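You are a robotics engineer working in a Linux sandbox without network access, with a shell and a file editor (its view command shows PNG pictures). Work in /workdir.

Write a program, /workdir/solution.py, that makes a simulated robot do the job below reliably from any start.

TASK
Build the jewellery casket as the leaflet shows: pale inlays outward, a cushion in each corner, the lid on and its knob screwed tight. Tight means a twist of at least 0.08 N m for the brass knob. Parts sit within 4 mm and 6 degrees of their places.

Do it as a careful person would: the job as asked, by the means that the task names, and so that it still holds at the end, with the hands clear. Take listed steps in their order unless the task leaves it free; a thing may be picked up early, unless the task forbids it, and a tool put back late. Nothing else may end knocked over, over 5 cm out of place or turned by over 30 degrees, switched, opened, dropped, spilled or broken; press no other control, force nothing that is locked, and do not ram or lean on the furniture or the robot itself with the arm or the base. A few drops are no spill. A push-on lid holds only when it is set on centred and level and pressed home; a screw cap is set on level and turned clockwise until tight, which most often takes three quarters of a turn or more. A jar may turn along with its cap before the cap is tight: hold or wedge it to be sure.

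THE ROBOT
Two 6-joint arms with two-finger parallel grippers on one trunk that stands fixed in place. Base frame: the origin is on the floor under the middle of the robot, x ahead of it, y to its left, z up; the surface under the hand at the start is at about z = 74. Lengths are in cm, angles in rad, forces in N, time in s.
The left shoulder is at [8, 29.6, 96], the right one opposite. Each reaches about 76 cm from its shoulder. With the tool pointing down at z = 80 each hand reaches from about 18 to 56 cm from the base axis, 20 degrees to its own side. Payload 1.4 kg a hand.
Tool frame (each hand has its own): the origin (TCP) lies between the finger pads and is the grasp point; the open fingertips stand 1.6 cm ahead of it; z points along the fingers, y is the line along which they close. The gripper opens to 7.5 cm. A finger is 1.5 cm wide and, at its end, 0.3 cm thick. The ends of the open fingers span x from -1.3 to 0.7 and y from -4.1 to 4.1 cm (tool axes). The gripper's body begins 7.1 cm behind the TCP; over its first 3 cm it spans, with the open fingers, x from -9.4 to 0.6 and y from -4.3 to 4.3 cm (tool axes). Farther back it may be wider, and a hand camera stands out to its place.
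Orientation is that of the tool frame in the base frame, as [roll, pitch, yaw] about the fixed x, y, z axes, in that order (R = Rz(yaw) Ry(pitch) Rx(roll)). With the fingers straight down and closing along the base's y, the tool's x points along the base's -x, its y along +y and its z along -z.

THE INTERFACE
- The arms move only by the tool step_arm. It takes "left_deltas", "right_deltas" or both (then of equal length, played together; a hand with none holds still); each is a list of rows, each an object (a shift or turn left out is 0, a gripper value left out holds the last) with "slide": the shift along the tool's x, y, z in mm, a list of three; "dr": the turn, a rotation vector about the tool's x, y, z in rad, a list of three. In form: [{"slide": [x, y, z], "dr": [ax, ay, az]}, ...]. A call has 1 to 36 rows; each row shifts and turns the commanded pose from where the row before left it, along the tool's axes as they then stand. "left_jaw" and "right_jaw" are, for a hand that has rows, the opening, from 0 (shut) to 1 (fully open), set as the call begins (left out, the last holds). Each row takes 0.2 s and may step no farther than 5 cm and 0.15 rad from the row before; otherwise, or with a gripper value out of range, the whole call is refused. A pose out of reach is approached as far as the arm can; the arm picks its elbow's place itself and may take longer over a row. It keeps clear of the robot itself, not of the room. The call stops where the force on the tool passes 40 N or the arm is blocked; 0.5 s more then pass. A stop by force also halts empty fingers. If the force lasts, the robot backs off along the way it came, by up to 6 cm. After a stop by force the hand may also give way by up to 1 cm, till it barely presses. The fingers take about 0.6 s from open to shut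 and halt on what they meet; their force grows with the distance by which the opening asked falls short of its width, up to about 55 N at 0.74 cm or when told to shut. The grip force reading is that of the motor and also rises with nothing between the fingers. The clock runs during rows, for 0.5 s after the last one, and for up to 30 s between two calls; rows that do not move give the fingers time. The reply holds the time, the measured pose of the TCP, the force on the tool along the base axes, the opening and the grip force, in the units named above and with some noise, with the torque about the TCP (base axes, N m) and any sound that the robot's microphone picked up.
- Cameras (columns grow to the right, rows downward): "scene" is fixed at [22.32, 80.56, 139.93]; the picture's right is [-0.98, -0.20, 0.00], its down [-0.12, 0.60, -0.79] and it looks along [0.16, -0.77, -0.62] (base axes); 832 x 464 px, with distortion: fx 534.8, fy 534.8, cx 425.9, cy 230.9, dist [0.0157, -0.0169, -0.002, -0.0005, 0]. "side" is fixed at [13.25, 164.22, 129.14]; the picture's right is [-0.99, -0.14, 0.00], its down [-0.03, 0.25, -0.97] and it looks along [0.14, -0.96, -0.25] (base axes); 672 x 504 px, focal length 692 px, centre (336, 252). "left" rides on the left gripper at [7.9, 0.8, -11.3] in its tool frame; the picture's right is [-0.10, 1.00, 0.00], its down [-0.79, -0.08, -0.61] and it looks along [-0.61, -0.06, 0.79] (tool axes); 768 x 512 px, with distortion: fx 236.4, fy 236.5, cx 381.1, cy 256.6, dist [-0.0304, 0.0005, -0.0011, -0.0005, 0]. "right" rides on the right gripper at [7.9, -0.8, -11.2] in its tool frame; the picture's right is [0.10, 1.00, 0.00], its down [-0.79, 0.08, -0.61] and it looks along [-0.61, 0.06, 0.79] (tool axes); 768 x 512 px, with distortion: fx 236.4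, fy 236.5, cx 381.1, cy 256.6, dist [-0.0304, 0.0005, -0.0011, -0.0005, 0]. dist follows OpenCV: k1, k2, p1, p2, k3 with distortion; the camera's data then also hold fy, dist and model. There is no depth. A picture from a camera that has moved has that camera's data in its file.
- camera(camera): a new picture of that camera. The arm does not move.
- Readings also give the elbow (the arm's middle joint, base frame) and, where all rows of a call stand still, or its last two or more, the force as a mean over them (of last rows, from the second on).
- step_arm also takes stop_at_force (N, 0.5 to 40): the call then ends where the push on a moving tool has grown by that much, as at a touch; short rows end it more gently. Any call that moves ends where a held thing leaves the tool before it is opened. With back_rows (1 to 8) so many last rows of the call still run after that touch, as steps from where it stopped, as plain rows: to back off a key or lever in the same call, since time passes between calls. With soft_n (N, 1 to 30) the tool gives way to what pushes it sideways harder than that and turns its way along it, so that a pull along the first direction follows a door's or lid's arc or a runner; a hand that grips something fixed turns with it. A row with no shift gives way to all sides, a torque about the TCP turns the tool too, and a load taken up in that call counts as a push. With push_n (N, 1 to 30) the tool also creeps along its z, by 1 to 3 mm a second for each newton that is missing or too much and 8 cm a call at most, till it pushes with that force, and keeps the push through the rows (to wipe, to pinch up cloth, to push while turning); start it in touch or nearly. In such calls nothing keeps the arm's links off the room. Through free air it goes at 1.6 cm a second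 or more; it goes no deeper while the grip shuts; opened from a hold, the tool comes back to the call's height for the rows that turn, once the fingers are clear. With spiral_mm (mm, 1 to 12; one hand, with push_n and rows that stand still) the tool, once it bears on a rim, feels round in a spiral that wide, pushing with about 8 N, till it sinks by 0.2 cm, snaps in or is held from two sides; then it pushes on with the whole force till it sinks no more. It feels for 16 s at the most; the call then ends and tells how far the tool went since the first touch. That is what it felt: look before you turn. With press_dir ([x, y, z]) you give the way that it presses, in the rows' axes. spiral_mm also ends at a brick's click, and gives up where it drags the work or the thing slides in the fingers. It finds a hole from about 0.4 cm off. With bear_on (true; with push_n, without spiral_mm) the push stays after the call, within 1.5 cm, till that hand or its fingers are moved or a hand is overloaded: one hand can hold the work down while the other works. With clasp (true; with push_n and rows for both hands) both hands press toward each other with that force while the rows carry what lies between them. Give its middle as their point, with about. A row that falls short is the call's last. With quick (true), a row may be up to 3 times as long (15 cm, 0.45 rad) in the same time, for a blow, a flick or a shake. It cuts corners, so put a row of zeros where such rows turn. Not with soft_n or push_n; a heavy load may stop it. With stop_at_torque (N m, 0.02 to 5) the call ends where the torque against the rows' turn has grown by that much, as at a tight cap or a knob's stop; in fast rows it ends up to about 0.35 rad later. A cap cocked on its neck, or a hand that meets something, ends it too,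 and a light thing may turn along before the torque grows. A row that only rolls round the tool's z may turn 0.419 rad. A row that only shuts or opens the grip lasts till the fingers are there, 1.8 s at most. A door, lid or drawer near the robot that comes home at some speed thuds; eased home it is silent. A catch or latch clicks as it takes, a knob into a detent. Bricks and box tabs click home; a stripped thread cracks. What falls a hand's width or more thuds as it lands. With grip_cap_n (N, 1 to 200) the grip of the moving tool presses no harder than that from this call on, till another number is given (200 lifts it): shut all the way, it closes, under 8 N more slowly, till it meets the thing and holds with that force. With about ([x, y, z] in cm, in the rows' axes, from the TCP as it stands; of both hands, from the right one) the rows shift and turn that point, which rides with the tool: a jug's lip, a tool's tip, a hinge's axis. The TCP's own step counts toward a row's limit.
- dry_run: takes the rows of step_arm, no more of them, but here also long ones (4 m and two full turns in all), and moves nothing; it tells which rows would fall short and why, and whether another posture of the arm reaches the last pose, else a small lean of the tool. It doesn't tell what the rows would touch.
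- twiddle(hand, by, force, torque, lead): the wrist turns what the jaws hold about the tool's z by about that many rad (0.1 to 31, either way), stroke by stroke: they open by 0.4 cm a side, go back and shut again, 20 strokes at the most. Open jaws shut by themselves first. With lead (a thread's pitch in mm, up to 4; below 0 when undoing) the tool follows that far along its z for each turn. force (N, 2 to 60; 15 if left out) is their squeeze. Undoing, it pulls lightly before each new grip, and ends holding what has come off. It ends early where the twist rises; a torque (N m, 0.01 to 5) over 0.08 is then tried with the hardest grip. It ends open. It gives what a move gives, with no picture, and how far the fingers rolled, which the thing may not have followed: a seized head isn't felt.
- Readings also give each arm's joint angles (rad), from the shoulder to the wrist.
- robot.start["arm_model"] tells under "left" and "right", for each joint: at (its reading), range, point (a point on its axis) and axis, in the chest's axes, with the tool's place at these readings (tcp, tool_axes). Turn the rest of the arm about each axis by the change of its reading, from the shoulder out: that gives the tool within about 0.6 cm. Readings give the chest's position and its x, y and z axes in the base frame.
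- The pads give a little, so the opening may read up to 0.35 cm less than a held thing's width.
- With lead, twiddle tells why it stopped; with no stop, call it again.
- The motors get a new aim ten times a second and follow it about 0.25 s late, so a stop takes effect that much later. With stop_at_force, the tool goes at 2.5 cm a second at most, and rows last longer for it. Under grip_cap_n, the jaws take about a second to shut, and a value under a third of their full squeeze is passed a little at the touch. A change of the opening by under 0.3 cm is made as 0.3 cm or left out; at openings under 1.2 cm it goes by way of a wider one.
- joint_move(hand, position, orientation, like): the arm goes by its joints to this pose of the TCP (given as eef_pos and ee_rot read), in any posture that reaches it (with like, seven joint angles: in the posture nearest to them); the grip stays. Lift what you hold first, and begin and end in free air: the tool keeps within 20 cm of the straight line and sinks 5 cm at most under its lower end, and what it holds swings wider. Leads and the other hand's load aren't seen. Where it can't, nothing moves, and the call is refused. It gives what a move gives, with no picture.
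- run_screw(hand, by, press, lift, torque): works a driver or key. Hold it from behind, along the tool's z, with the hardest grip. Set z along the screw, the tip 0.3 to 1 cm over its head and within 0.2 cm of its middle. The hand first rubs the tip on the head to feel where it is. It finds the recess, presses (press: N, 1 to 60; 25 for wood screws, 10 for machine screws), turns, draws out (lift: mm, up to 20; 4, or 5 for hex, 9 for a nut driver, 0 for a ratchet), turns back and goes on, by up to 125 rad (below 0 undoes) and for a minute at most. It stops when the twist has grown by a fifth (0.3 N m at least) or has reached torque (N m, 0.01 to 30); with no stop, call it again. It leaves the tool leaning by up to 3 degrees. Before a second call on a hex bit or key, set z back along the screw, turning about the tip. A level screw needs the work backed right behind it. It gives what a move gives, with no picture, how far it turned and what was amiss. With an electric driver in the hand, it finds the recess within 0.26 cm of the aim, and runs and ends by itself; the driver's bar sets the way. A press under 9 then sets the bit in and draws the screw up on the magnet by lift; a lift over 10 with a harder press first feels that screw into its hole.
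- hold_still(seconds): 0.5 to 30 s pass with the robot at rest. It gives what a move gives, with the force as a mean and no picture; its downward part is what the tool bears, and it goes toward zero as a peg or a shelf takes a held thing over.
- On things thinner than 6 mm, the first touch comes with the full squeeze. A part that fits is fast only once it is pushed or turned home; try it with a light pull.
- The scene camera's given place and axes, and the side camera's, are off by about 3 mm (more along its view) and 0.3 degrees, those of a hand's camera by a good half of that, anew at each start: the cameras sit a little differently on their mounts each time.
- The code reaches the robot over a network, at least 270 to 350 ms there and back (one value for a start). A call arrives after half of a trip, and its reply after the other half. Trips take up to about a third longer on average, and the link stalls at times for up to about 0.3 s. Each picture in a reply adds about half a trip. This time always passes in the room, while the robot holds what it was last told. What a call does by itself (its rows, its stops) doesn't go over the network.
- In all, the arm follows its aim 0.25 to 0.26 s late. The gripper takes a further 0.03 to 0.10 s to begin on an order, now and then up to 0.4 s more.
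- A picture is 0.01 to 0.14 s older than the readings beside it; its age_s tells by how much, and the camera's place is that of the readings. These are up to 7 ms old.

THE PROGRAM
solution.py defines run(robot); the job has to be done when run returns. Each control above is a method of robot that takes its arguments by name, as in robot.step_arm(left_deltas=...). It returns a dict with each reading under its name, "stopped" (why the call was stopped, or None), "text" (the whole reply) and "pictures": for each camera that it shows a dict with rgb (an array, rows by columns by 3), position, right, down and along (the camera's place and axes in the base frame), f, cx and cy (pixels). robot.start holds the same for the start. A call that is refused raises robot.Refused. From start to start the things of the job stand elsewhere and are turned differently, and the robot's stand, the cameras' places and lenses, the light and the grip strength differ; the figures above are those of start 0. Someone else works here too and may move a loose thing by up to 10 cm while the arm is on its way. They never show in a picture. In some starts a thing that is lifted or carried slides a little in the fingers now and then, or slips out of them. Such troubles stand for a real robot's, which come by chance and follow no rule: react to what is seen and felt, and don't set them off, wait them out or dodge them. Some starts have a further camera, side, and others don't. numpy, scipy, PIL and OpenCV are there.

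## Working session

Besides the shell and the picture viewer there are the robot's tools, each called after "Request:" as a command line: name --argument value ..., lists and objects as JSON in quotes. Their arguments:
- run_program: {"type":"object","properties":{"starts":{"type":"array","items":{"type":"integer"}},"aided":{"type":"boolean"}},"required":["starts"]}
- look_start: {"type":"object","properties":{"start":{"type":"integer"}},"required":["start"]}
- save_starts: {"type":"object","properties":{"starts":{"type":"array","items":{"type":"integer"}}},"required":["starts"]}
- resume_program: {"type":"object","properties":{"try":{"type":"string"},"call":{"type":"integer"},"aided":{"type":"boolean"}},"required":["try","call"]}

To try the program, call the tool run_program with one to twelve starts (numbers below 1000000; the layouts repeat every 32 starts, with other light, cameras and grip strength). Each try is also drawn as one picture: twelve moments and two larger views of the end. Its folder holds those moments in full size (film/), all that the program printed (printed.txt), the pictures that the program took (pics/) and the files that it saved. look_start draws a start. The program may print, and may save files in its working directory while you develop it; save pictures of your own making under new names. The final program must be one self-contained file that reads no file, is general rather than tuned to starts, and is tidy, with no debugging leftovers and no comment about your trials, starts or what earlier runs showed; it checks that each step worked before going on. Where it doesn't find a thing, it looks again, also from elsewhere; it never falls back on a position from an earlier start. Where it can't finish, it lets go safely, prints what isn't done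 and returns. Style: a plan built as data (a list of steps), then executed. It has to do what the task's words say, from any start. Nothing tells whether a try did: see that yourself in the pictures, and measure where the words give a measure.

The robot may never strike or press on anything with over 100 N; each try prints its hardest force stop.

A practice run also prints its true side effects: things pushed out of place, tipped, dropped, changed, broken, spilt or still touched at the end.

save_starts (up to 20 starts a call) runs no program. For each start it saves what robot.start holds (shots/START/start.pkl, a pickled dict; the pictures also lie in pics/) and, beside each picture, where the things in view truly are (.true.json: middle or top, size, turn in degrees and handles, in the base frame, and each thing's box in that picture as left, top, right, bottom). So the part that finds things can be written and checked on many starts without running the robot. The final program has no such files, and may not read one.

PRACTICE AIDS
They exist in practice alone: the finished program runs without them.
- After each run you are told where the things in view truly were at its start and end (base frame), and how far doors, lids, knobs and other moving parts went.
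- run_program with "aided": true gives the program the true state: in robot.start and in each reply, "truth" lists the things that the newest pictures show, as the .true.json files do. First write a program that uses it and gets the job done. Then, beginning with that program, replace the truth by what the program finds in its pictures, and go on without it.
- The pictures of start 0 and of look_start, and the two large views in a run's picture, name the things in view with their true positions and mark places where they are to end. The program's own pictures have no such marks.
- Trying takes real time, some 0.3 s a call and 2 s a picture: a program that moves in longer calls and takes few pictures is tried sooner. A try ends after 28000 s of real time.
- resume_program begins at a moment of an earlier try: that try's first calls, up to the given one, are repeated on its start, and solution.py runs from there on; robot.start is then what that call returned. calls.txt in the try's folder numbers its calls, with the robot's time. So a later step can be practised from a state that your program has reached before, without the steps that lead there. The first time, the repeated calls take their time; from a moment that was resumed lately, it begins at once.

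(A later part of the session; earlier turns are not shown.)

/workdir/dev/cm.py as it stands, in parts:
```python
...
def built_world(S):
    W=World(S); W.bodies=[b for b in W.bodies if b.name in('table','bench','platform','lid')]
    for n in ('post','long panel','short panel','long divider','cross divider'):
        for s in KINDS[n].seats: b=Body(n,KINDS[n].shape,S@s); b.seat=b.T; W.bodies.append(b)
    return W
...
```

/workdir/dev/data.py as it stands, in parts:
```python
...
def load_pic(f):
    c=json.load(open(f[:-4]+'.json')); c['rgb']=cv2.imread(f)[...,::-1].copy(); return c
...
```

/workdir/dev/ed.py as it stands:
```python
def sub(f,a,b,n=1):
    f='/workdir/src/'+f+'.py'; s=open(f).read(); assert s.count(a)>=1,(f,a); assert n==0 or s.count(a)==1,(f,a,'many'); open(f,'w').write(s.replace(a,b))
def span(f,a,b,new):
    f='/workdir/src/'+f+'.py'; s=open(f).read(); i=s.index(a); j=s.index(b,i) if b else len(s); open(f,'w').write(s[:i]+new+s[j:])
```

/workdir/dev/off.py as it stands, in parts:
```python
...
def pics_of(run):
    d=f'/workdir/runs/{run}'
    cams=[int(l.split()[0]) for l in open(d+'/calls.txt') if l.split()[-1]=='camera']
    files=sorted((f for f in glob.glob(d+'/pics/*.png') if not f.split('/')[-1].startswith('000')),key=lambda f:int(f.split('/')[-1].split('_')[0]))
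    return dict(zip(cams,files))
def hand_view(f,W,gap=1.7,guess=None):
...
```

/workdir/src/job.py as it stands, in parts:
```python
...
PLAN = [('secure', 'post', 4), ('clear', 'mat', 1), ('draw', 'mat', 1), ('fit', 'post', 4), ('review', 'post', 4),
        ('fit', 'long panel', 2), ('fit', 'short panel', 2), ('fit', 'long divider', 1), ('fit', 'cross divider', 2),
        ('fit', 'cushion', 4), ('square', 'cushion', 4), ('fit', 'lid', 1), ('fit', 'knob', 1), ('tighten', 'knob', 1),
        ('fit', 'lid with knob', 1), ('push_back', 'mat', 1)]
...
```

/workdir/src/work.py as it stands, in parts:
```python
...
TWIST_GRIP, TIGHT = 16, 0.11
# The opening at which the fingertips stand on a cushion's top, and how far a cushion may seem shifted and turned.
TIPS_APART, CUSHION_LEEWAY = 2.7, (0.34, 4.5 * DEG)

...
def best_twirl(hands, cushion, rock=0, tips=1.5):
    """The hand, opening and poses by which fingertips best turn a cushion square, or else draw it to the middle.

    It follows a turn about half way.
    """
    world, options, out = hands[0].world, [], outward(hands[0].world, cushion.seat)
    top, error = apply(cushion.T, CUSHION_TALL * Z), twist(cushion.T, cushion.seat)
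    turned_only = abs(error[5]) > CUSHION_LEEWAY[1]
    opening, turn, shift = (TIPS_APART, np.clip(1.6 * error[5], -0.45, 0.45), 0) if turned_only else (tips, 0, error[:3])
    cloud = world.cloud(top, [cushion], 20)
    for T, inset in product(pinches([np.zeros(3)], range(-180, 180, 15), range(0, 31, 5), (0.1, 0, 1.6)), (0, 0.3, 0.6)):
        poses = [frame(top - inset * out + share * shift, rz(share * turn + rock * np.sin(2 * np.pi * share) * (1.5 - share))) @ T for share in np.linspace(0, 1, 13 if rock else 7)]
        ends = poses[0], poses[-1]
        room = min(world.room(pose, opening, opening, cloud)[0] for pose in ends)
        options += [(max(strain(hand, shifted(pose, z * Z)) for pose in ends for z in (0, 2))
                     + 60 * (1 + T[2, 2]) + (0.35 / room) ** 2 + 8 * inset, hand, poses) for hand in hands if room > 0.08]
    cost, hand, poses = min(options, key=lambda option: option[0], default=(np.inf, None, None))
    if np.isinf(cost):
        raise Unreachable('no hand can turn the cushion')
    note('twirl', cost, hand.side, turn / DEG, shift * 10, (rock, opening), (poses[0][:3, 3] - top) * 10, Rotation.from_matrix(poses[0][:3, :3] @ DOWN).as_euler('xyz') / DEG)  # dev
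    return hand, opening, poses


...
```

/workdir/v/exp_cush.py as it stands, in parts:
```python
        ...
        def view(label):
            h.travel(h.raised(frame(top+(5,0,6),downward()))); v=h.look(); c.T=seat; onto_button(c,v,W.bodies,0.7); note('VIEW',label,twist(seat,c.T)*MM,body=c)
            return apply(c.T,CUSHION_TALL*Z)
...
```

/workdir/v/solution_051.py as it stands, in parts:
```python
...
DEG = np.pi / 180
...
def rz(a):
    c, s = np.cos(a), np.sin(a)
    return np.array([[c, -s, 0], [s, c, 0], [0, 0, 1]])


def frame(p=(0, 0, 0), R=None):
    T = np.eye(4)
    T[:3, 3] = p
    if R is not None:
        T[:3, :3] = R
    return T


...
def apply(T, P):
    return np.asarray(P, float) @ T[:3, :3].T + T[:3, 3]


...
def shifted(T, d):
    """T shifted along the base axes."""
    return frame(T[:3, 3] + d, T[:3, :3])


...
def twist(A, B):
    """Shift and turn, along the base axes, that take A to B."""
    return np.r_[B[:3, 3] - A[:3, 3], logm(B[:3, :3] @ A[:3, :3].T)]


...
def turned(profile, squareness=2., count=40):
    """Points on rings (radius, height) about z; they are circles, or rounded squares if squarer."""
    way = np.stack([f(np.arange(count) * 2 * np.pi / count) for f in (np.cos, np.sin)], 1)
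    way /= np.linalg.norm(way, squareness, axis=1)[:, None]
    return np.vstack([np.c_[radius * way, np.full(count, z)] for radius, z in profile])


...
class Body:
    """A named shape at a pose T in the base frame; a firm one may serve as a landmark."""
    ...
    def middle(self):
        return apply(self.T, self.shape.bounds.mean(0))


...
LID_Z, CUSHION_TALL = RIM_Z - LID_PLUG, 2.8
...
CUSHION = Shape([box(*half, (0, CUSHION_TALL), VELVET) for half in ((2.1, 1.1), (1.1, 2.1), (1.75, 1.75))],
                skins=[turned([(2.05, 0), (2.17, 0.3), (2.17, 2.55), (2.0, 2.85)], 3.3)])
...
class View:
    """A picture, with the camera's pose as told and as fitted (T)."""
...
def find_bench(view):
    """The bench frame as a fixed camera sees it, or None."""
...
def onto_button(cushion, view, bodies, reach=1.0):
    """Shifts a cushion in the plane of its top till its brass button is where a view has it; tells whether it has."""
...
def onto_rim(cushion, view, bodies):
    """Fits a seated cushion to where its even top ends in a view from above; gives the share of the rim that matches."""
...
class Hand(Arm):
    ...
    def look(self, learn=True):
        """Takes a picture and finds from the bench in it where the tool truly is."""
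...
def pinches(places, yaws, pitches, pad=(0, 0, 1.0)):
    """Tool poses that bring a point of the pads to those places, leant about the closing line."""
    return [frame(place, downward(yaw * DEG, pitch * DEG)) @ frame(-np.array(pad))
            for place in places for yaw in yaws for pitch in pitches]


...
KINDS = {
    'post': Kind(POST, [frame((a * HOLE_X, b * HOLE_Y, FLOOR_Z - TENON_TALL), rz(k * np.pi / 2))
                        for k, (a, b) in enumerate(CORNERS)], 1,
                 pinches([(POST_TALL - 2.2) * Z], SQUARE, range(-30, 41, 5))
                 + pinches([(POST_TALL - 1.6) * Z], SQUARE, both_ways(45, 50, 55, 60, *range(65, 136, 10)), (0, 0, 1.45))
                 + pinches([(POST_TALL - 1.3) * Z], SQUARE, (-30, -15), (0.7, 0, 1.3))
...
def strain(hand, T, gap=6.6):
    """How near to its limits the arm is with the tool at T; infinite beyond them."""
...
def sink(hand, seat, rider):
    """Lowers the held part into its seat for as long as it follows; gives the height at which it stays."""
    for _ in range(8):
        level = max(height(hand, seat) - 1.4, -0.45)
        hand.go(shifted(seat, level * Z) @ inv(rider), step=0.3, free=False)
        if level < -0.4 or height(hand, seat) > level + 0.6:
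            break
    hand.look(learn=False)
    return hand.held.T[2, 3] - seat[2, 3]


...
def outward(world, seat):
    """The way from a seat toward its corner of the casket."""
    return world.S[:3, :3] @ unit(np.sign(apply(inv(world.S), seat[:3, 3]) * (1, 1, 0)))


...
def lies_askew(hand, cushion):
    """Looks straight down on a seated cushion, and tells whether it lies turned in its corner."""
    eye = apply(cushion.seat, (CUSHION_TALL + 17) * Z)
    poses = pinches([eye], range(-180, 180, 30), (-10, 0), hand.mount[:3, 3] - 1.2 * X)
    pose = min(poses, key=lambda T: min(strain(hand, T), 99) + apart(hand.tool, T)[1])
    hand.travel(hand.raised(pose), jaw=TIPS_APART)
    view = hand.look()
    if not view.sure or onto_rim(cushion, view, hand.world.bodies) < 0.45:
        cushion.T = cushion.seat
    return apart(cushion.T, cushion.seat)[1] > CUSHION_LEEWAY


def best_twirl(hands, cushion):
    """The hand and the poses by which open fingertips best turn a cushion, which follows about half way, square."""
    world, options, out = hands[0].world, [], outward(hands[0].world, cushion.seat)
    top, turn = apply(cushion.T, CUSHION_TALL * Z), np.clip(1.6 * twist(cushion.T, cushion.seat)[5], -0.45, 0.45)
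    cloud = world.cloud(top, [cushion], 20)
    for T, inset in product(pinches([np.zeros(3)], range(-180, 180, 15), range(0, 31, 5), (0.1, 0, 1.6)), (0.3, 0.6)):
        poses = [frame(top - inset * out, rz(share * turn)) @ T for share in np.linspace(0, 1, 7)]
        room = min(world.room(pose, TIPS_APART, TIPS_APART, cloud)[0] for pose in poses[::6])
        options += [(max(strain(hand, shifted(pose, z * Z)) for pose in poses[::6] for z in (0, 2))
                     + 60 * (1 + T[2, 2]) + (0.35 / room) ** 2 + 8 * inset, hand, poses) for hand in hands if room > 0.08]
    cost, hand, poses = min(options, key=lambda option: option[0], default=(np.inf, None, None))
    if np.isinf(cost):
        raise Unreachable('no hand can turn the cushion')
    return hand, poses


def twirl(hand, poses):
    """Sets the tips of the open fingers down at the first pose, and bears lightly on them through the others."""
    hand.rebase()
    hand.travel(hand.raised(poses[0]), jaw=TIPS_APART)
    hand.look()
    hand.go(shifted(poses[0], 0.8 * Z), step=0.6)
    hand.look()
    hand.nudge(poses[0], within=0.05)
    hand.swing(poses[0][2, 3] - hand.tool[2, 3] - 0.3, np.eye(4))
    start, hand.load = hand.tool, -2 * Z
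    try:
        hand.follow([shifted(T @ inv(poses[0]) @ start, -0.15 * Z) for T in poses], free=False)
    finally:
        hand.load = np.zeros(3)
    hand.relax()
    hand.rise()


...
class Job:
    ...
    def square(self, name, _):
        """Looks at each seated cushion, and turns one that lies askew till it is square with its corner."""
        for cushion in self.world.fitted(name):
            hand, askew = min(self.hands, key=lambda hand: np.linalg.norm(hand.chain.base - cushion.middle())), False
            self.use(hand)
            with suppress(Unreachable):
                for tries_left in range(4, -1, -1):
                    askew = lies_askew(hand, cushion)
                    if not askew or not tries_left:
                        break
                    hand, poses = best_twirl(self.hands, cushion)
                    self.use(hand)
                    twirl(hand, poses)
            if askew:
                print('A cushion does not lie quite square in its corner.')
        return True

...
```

```bash
cd /workdir; grep -E "^\[[0-9]+\] (rim|twirl|bearing|twirled|drawn|PHASE|CRASH|TEXT)" runs/053_start8011/notes.txt | sed 's/  */ /g' | cut -c1-170
```

```text
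[32] PHASE square
[35] rim 96 0.814 2.053 [-0.2 -1.32 0. 0. 0. 0.37]
[38] rim 89 0.656 2.041 [ 4.5 2.68 0. 0. 0. -0.42]
[38] twirl 0.389 left 0.0 [-4.5 -2.68 0. ] (0, 1.5) [ 0. -1. 16.] [ 0. 0. -90.]
[47] bearing [ 0.16 0.37 -0.5 0.76 0.49 -0.24] [0.7 0.3 4.3]
[48] twirled [-0.39 -1.52 1.85 0.17 -0.9 0.29] lacking [-4.11 -1.16 -0. ] [ 9.3 -3.3 1. ]
[49] twirled [-2.39 -1.08 1.46 0.45 -0.43 -0.28] lacking [-2.11 -1.6 -0. ] [2.2 1.1 5.9]
[50] twirled [-2.22 -1.7 1.33 0.33 -0.59 0.01] lacking [-2.28 -0.98 -0. ] [3.9 1.1 4.9]
[51] twirled [-3.33 -1.19 1.26 0.49 -0.36 0.06] lacking [-1.17 -1.48 -0. ] [ 5. -1.3 6.7]
[52] twirled [-3.2 -1.75 1.38 0.43 -0.39 -0.04] lacking [-1.3 -0.92 -0. ] [1. 1.7 5. ]
[53] twirled [-3.4 -1.8 1.39 0.39 -0.33 -0.03] lacking [-1.09 -0.88 -0. ] [2.8 0.6 6.1]
[54] twirled [-4.01 -1.96 1.27 0.31 -0.17 -0.03] lacking [-0.49 -0.72 -0. ] [3.1 1.4 8.1]
[54] drawn [-4.01 -1.96 1.27 0.31 -0.17 -0.03] [3.1 1.4 8.1]
[60] rim 96 0.722 2.047 [ 2.08 1.53 0. 0. 0. -0.99]
[65] rim 96 0.629 2.083 [-0.78 -1.36 0. 0. 0. 0.77]
[68] rim 96 0.66 2.084 [-1.36 -1.38 0. 0. 0. -0.26]
[68] PHASE goal (0.3, 0.2) (0, 1.5)
[68] twirl 1.064 left 0.0 [3.2 3.32 0. ] (0, 1.5) [-0.71 -0.71 16. ] [ 0. 0. -135.]
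[83] bearing [-0.38 0.1 0.07 -0.1 0.53 0.31] [-3.6 1.9 3.2]
[84] twirled [ 0.36 0.4 1.4 0.09 0.23 -0.42] lacking [ 2.84 2.92 -0. ] [-7.5 2.9 3.5]
[85] twirled [ 2.29 2.03 1.32 0.04 0. -0.15] lacking [ 0.91 1.29 -0. ] [-5.2 0.5 5.2]
[86] twirled [ 3.32 2.79 1.22 -0.01 -0.11 -0.02] lacking [-0.12 0.53 -0. ] [-5.4 -0.2 6.2]
[86] drawn [ 3.32 2.79 1.22 -0.01 -0.11 -0.02] [-5.4 -0.2 6.2]
[92] rim 96 0.763 2.079 [2.92 1.12 0. 0. 0. 1.47]
[92] PHASE goal (-0.3, 0.2) (0, 1.5)
[92] twirl 0.852 left 0.0 [-5.08 0.47 0. ] (0, 1.5) [ 0.71 -0.71 16. ] [ 0. 0. -45.]
[100] bearing [-0.94 0.73 0.06 0.33 0.65 -0.13] [-3.8 3.3 3.8]
[101] twirled [ 0.05 -0.87 1.77 -0.34 -1.14 0.06] lacking [-5.14 1.34 -0. ] [10.1 -4.3 1.9]
[102] twirled [-2.02 0.06 1.29 -0.09 -0.66 0.05] lacking [-3.07 0.41 -0. ] [ 5.8 -1. 6. ]
[103] twirled [-2.43 0.25 1.36 -0.06 -0.57 0.05] lacking [-2.65 0.22 -0. ] [ 7.3 -3.3 5.9]
[104] twirled [-3.14 0.22 1.48 0.02 -0.44 -0. ] lacking [-1.94 0.25 -0. ] [ 7.1 -2. 6.6]
[105] twirled [-8.13 1.46 1.36 0.14 0.79 0.03] lacking [ 3.05 -0.99 -0. ] [2.6 0.3 4.3]
[106] twirled [-7.64 1.18 1.32 0.14 0.64 -0.01] lacking [ 2.56 -0.71 -0. ] [ 3.6 -1.1 5.2]
[107] twirled [-7.33 1.11 1.13 0.1 0.56 0.01] lacking [ 2.24 -0.64 -0. ] [-2.5 1.7 6.1]
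[108] twirled [-6.47 0.63 1.05 -0.01 0.36 0. ] lacking [ 1.39 -0.16 -0. ] [ 0.7 -0.3 4.9]
[109] drawn [-6.33 0.63 1.06 0. 0.33 0. ] [ 0.4 -0.1 5.1]
[115] rim 94 0.632 2.073 [-2.52 2.29 0. 0. 0. 0.01]
[115] PHASE goal (0.3, -0.2) (0, 1.5)
[115] twirl 0.649 right 0.0 [ 3.78 -0.64 0. ] (0, 1.5) [ 0. 1. 16.] [ 0. 0. 90.]
[133] bearing [ 0.38 -0.2 0.83 0.04 0.14 -0.28] [-2.3 -2.4 3.3]
[134] twirled [ 0.4 -1.17 1.04 -0.21 0.3 0.16] lacking [ 3.38 0.52 -0. ] [-10.4 -7.4 2.7]
[135] twirled [ 3.03 -0.56 0.98 -0.11 0.09 0.07] lacking [ 0.75 -0.08 -0. ] [-12.3 -8.9 2.4]
[135] drawn [ 3.03 -0.56 0.98 -0.11 0.09 0.07] [-12.3 -8.9 2.4]
[141] rim 96 0.763 2.056 [ 0.19 -0.62 0. 0. 0. -1.1 ]
[141] PHASE goal (-0.3, -0.2) (0.15, 2.2)
[141] twirl 2.187 right 0.0 [-1.64 -0.62 0. ] (0.15, 2.2) [ 0. -1.79 15.93] [ 0. -10. 90.]
[150] bearing [-0.18 -0.15 1.05 0.03 0.5 0.2 ] [-5.5 -4.1 3.3]
[152] twirled [-1.59 -1.14 2.17 0.05 -0.12 0.1 ] lacking [-0.04 0.52 -0. ] [ 2.7 0.7 -0.2]
[152] drawn [-1.59 -1.14 2.17 0.05 -0.12 0.1 ] [ 2.7 0.7 -0.2]
[158] rim 96 0.515 2.077 [-2.55 -1.06 0. 0. 0. 0.43]
[158] PHASE goal (0, 0) (0, 1.5)
[158] twirl 0.995 left 0.0 [-2.92 -1.12 0. ] (0, 1.5) [-0.71 -0.71 16. ] [ 0. 0. -135.]
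[170] bearing [-0.18 0.1 -0.52 0.15 0.29 0.28] [-4.4 2.9 3.8]
[171] twirled [-0.35 -0.98 1.99 -0.2 -0.29 0.4 ] lacking [-2.57 -0.14 -0. ] [ 8.9 -4.1 0.7]
[172] twirled [-1.32 -1.05 1.49 -0.05 -0.38 0.13] lacking [-1.6 -0.07 -0. ] [ 5.3 -2.2 0.8]
[173] twirled [-2.52 -0.51 0.98 0.09 -0.08 0.12] lacking [-0.4 -0.61 -0. ] [ 2.4 -0.1 6. ]
[173] drawn [-2.52 -0.51 0.98 0.09 -0.08 0.12] [ 2.4 -0.1 6. ]
[179] rim 96 0.753 2.067 [2.52 0.97 0. 0. 0. 1.49]
[179] PHASE goal (0, 0) (0.15, 2.2)
[179] twirl 2.548 left 0.0 [ 2.52 -2.29 0. ] (0.15, 2.2) [ 0.71 -0.71 16. ] [ 0. 0. -45.]
[187] bearing [-0.03 -0.09 -0. 0.05 0.35 0.04] [-3.8 2. 4.6]
[189] twirled [ 1.99 -0.56 1.37 0.19 0.03 0.01] lacking [ 0.53 -1.73 -0. ] [-8.9 3.8 2.8]
[190] twirled [ 1.24 -2.77 1.24 0.18 0.16 -0.02] lacking [ 1.29 0.48 -0. ] [-10.5 8.1 2.7]
[191] twirled [ 1.61 -2.38 1.19 0.16 0.11 0.04] lacking [ 0.92 0.09 -0. ] [ 5.3 -4.3 6.7]
[191] drawn [ 1.61 -2.38 1.19 0.16 0.11 0.04] [ 5.3 -4.3 6.7]
[197] rim 96 0.711 2.083 [-0.92 2.31 0. 0. 0. 1.51]
[197] PHASE goal (0, 0) (0, 1.5)
[197] twirl 0.552 right 0.0 [-0.19 0.62 0. ] (0, 1.5) [ 0. 1. 16.] [ 0. 0. 90.]
[209] bearing [ 0.21 -0.19 0.69 -0.04 0.29 -0.26] [2.7 2.9 5.1]
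[210] twirled [-0.64 0.39 1.41 -0.13 0.06 0.1 ] lacking [ 0.45 0.23 -0. ] [-6.1 -6.1 3.3]
[210] drawn [-0.64 0.39 1.41 -0.13 0.06 0.1 ] [-6.1 -6.1 3.3]
[216] rim 96 0.691 2.048 [ 0.29 -0.61 0. 0. 0. -0.97]
[216] PHASE goal (0, 0) (0, 1.5)
[216] twirl 1.096 right 0.0 [2.55 1.06 0. ] (0, 1.5) [-0.71 0.71 16. ] [ 0. 0. 135.]
[229] bearing [-0.35 -0.73 0.02 -0.48 0.23 0.14] [-8.1 -7.4 1.6]
[230] twirled [ 0.52 -0.18 1.19 -0.31 0.38 0.21] lacking [ 2.02 1.24 -0. ] [-12.3 -8.7 2.1]
[231] twirled [ 1.99 0.96 1.47 -0.18 0.24 -0.41] lacking [ 0.56 0.1 -0. ] [-3.3 -1.4 4.4]
[231] drawn [ 1.99 0.96 1.47 -0.18 0.24 -0.41] [-3.3 -1.4 4.4]
[237] rim 96 0.526 2.089 [-1.33 -0.6 0. 0. 0. -0.94]
[237] PHASE square
[243] rim 96 0.794 2.067 [2.86 2.32 0. 0. 0. 2.29]
[243] twirl 1.143 left 0.0 [-2.86 -2.32 0. ] (0, 1.5) [-0.71 -0.71 16. ] [ 0. 0. -135.]
[253] bearing [-0.42 0.26 -0.33 0.27 0.38 0.06] [-2.3 0.6 3.3]
[254] twirled [-0.56 -1.25 1.84 -0.1 -0.42 0.26] lacking [-2.29 -1.07 -0. ] [10. -3.5 1.3]
[255] twirled [-1.74 -1.18 1.02 0.05 -0.17 0.19] lacking [-1.12 -1.14 -0. ] [0.7 1.4 4.8]
[256] twirled [-1.33 -1.54 1.13 -0.03 -0.28 0.18] lacking [-1.52 -0.78 -0. ] [3.9 0.4 5.9]
[257] twirled [-2.65 -1.3 0.79 0.13 -0.03 0.12] lacking [-0.21 -1.02 -0. ] [1.2 1.7 5.6]
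[257] drawn [-2.65 -1.3 0.79 0.13 -0.03 0.12] [1.2 1.7 5.6]
[263] rim 96 0.701 2.066 [2.3 0.9 0. 0. 0. 1.09]
[266] rim 96 0.68 2.092 [-1.15 2.19 0. 0. 0. 0.87]
[272] rim 96 0.649 2.081 [ 0.53 -1.1 0. 0. 0. 0.01]
[275] rim 96 0.701 2.076 [-0.98 -1.31 0. 0. 0. -0.56]
```

```bash
cd /workdir/dev && cat > e_tmp.py <<'E'
from ed import *
span('work','def best_twirl(','    cost, hand, poses = min(options, key=lambda option: option[0], default','''def best_twirl(hands, cushion):
    """The hand, opening and poses by which fingertips best turn a cushion square, or else draw it to the middle.

    The cushion lags behind the fingers, so they go farther than it has to.
    """
    world, options, out = hands[0].world, [], outward(hands[0].world, cushion.seat)
    top, error = apply(cushion.T, CUSHION_TALL * Z), twist(cushion.T, cushion.seat)
    if abs(error[5]) > CUSHION_LEEWAY[1]:
        opening, turn, shift, insets = TIPS_APART, np.clip(1.6 * error[5], -0.45, 0.45), 0, (0.3, 0.6)
    else:
        opening, turn, shift, insets = TIPS_CLOSE, 0, 1.25 * error[:3], (0, 0.3)
    cloud = world.cloud(top, [cushion], 20)
    for T, inset in product(pinches([np.zeros(3)], range(-180, 180, 15), range(0, 31, 5), (0.1, 0, 1.6)), insets):
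        poses = [frame(top - inset * out + share * shift, rz(share * turn)) @ T for share in np.linspace(0, 1, 7)]
        room = min(world.room(pose, opening, opening, cloud)[0] for pose in poses[::6])
        options += [(max(strain(hand, shifted(pose, z * Z)) for pose in poses[::6] for z in (0, 2))
                     + 60 * (1 + T[2, 2]) + (0.35 / room) ** 2 + 8 * inset, hand, poses) for hand in hands if room > 0.08]
''')
sub('work',"shift * 10, (rock, opening), ","shift * 10, opening, ")
sub('work','''# The opening at which the fingertips stand on a cushion's top, and how far a cushion may seem shifted and turned.
TIPS_APART, CUSHION_LEEWAY = 2.7, (0.34, 4.5 * DEG)''','''# The openings at which the fingertips stand on a cushion's top to turn it and to draw it.
TIPS_APART, TIPS_CLOSE = 2.7, 1.5
# How far a seated cushion may seem shifted and turned.
CUSHION_LEEWAY = (0.33, 4.5 * DEG)''')
sub('work','''    view = hand.look()
    if not view.sure or onto_rim(cushion, view, hand.world.bodies) < 0.45:
        cushion.T = cushion.seat
''','''    view, cushion.T = hand.look(), cushion.seat
    if view.sure and not onto_button(cushion, view, hand.world.bodies):
        print('A cushion does not show its button, and may lie on its side.')
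    elif not view.sure or onto_rim(cushion, view, hand.world.bodies) < 0.45:
        cushion.T = cushion.seat
''')
sub('work','''        for _ in range(8):
            lacking''','''        for _ in range(8 * (opening == TIPS_CLOSE)):
            lacking''')
sub('work','''    """Sets the tips of the open fingers down at the first pose, and bears lightly on them through the others."""''','''    """Sets the fingertips down at the first pose and bears lightly on them through the others, drawing as hard as it takes."""''')
sub('job','''Looks at each seated cushion, and turns one that lies askew till it is square with its corner.''','''Looks at each seated cushion, and turns or draws one that lies askew till it is square in its corner.''')
E
python e_tmp.py; cat > t_tmp.py <<'E'
from cm import *
from multiprocessing import Pool
def job(a):
    run,calls=a; P=pics_of(run); f=[P[c] for c in P if 'scene' in P[c] and c<calls[0]][-1]; S=find_bench(View(load_pic(f))); W=built_world(S); out=[]
    for c in calls:
        v=hand_view(P[c],W,2.7); seat=min((S@s for s in KINDS['cushion'].seats),key=lambda T:np.linalg.norm(T[:2,3]-v.T[:2,3]))
        b=Body('cushion',CUSHION,seat); b.seat=seat; r=onto_button(b,v,W.bodies+[b]); out.append((c,bool(r),round(float(NOTES[-1][1][1]),2)))
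    return run,out
with Pool(2) as p:
    for r in p.imap(job,[('051_start8001',(938,943,946,977,1042)),('051_start8011',(946,951,954,959)),('051_start8026',(789,795,798,803)),('051_start8019',(908,911,916,918)),('051_start8007',(840,843,846,849)),('051_start8031',(882,887,890))]): print(r)
E
OMP_NUM_THREADS=1 python t_tmp.py; cd ..; python build.py; python dev/lint2.py solution.py; diff v/solution_051.py solution.py
```

```text
2666 lines
unused globals []
unread attrs []
method not called by name review
method not called by name secure
method not called by name clear
method not called by name draw
method not called by name push_back
method not called by name square
method not called by name tighten
line 2176 127
1548c1548
<     'cushion': Kind(CUSHION, [frame((a * 2.7, b * 5.22, FLOOR_Z)) for a, b in CORNERS], 4,
---
>     'cushion': Kind(CUSHION, [frame((a * 2.72, b * 5.22, FLOOR_Z)) for a, b in CORNERS], 4,
1806,1807c1806,1809
< # The opening at which the fingertips stand on a cushion's top, and how far a cushion may seem turned.
< TIPS_APART, CUSHION_LEEWAY = 2.7, 4.5 * DEG
---
> # The openings at which the fingertips stand on a cushion's top to turn it and to draw it.
> TIPS_APART, TIPS_CLOSE = 2.7, 1.5
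> # How far a seated cushion may seem shifted and turned.
> CUSHION_LEEWAY = (0.33, 4.5 * DEG)
2092c2094,2096
<     hand.nudge(shifted(seat, (0.07, 0.12 * out[1], DIVIDER_TALL)), hand.grip, 0.05)
---
>     # It keeps farthest off the divider that would tip it between the pads; the swing draws it toward the robot.
>     aside = out - hand.tool[:3, 1] * (out @ hand.tool[:3, 1])
>     hand.nudge(shifted(seat, DIVIDER_TALL * Z + 0.06 * (X + out + 2 * aside)), hand.grip, 0.05)
2135c2139
<     """Looks straight down on a seated cushion, and tells whether it lies turned in its corner."""
---
>     """Looks straight down on a seated cushion, and tells whether it lies turned or off the middle of its corner."""
2140,2141c2144,2147
<     view = hand.look()
<     if not view.sure or onto_rim(cushion, view, hand.world.bodies) < 0.45:
---
>     view, cushion.T = hand.look(), cushion.seat
>     if view.sure and not onto_button(cushion, view, hand.world.bodies):
>         print('A cushion does not show its button, and may lie on its side.')
>     elif not view.sure or onto_rim(cushion, view, hand.world.bodies) < 0.45:
2143c2149
<     return apart(cushion.T, cushion.seat)[1] > CUSHION_LEEWAY
---
>     return (np.array(apart(cushion.T, cushion.seat)) > CUSHION_LEEWAY).any()
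2147c2153,2156
<     """The hand and the poses by which open fingertips best turn a cushion, which follows about half way, square."""
---
>     """The hand, opening and poses by which fingertips best turn a cushion square, or else draw it to the middle.
> 
>     The cushion lags behind the fingers, so they go farther than it has to.
>     """
2149c2158,2162
<     top, turn = apply(cushion.T, CUSHION_TALL * Z), np.clip(1.6 * twist(cushion.T, cushion.seat)[5], -0.45, 0.45)
---
>     top, error = apply(cushion.T, CUSHION_TALL * Z), twist(cushion.T, cushion.seat)
>     if abs(error[5]) > CUSHION_LEEWAY[1]:
>         opening, turn, shift, insets = TIPS_APART, np.clip(1.6 * error[5], -0.45, 0.45), 0, (0.3, 0.6)
>     else:
>         opening, turn, shift, insets = TIPS_CLOSE, 0, 1.25 * error[:3], (0, 0.3)
2151,2153c2164,2166
<     for T, inset in product(pinches([np.zeros(3)], range(-180, 180, 15), range(0, 31, 5), (0.1, 0, 1.6)), (0.3, 0.6)):
<         poses = [frame(top - inset * out, rz(share * turn)) @ T for share in np.linspace(0, 1, 7)]
<         room = min(world.room(pose, TIPS_APART, TIPS_APART, cloud)[0] for pose in poses[::6])
---
>     for T, inset in product(pinches([np.zeros(3)], range(-180, 180, 15), range(0, 31, 5), (0.1, 0, 1.6)), insets):
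>         poses = [frame(top - inset * out + share * shift, rz(share * turn)) @ T for share in np.linspace(0, 1, 7)]
>         room = min(world.room(pose, opening, opening, cloud)[0] for pose in poses[::6])
2159c2172
<     return hand, poses
---
>     return hand, opening, poses
2162,2163c2175,2176
< def twirl(hand, poses):
<     """Sets the tips of the open fingers down at the first pose, and bears lightly on them through the others."""
---
> def twirl(hand, opening, poses):
>     """Sets the fingertips down at the first pose and bears lightly on them through the others, drawing as hard as it takes."""
2165c2178
<     hand.travel(hand.raised(poses[0]), jaw=TIPS_APART)
---
>     hand.travel(hand.raised(poses[0]), jaw=opening)
2171c2184
<     start, hand.load = hand.tool, -2 * Z
---
>     poses, hand.load = [shifted(T @ inv(poses[0]) @ hand.tool, -0.15 * Z) for T in poses], -2 * Z
2173c2186,2192
<         hand.follow([shifted(T @ inv(poses[0]) @ start, -0.15 * Z) for T in poses], free=False)
---
>         hand.follow(poses, free=False)
>         for _ in range(8 * (opening == TIPS_CLOSE)):
>             lacking = (poses[-1] - hand.tool)[:3, 3] * (1, 1, 0)
>             if np.linalg.norm(lacking) < 0.13:
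>                 break
>             hand.load = hand.load + 2.5 * lacking
>             hand.follow(3 * poses[-1:], free=False)
2569c2588
<         """Looks at each seated cushion, and turns one that lies askew till it is square with its corner."""
---
>         """Looks at each seated cushion, and turns or draws one that lies askew till it is square in its corner."""
2578c2597
<                     hand, poses = best_twirl(self.hands, cushion)
---
>                     hand, *stroke = best_twirl(self.hands, cushion)
2580c2599
<                     twirl(hand, poses)
---
>                     twirl(hand, *stroke)
multiprocessing.pool.RemoteTraceback: 
"""
Traceback (most recent call last):
  File "/workdir/dev/t_tmp.py", line 4, in job
    run,calls=a; P=pics_of(run); f=[P[c] for c in P if 'scene' in P[c] and c<calls[0]][-1]; S=find_bench(View(load_pic(f))); W=built_world(S); out=[]
                                                                                                                               ~~~~~~~~~~~^^^
  File "/workdir/dev/cm.py", line 3, in built_world
    W=World(S); W.bodies=[b for b in W.bodies if b.name in('table','bench','platform','lid')]
  File "/workdir/src/room.py", line 45, in __init__
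    self.S, self.bodies = S, [*kit_as_laid_out(S), Body('platform', PLATFORM, np.eye(4))]
                               ~~~~~~~~~~~~~~~^^^
  File "/workdir/src/find.py", line 13, in kit_as_laid_out
    racked = [Body(name, shape, S @ frame((RACK_X - k * RACK_PITCH, RACK_Y, MAT_Z)), True)
                                ~~^~~~~~~~~~~~~~~~~~~~~~~~~~~~~~~~~~~~~~~~~~~~~~~~~
ValueError: matmul: Input operand 0 does not have enough dimensions (has 0, gufunc core with signature (n?,k),(k,m?)->(n?,m?) requires 1)
"""

The above exception was the direct cause of the following exception:

Traceback (most recent call last):
  File "/workdir/dev/t_tmp.py", line 10, in <module>
    for r in p.imap(job,[('051_start8001',(938,943,946,977,1042)),('051_start8011',(946,951,954,959)),('051_start8026',(789,795,798,803)),('051_start8019',(908,911,916,918)),('051_start8007',(840,843,846,849)),('051_start8031',(882,887,890))]): print(r)
             ~~~~~~^^^^^^^^^^^^^^^^^^^^^^^^^^^^^^^^^^^^^^^^^^^^^^^^^^^^^^^^^^^^^^^^^^^^^^^^^^^^^^^^^^^^^^^^^^^^^^^^^^^^^^^^^^^^^^^^^^^^^^^^^^^^^^^^^^^^^^^^^^^^^^^^^^^^^^^^^^^^^^^^^^^^^^^^^^^^^^^^^^^^^^^^^^^^^^^^^^^^^^^^^^^^^^^^^^^^^^^^^^^^^^^^
ValueError: matmul: Input operand 0 does not have enough dimensions (has 0, gufunc core with signature (n?,k),(k,m?)->(n?,m?) requires 1)
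```

```bash
cd /workdir/dev && cat > e_tmp.py <<'E'
from ed import *
sub('work','''"""Sets the fingertips down at the first pose and bears lightly on them through the others, drawing as hard as it takes."""''','''"""Sets the fingertips down at the first pose, and bears lightly on them through the others till they are there."""''')
E
python e_tmp.py; python - <<'E'
s=open('t_tmp.py').read()
s=s.replace("f=[P[c] for c in P if 'scene' in P[c] and c<calls[0]][-1]; S=find_bench(View(load_pic(f)));","S=next(S for S in (find_bench(View(load_pic(f))) for f in [P[c] for c in P if 'scene' in P[c] and c<calls[0]][::-1]) if S is not None);")
open('t_tmp.py','w').write(s)
E
OMP_NUM_THREADS=1 timeout 120 python t_tmp.py; cd ..; python build.py; python dev/lint2.py solution.py | grep -v "not called by name"; cp solution.py v/solution_054.py; cp -r src v/src_bak_054; python -c "import solution; print(solution.PLAN[0])"
```

```text
('051_start8001', [(938, True, 0.63), (943, True, 0.58), (946, False, 0.0), (977, False, 0.01), (1042, True, 0.63)])
('051_start8011', [(946, True, 0.62), (951, True, 0.64), (954, True, 0.64), (959, True, 0.59)])
('051_start8026', [(789, True, 0.6), (795, True, 0.61), (798, True, 0.64), (803, True, 0.62)])
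('051_start8019', [(908, True, 0.61), (911, True, 0.63), (916, True, 0.68), (918, True, 0.68)])
('051_start8007', [(840, True, 0.61), (843, True, 0.6), (846, True, 0.61), (849, True, 0.62)])
('051_start8031', [(882, True, 0.62), (887, True, 0.63), (890, True, 0.63)])
2666 lines
unused globals []
unread attrs []
('secure', 'post', 4)
```

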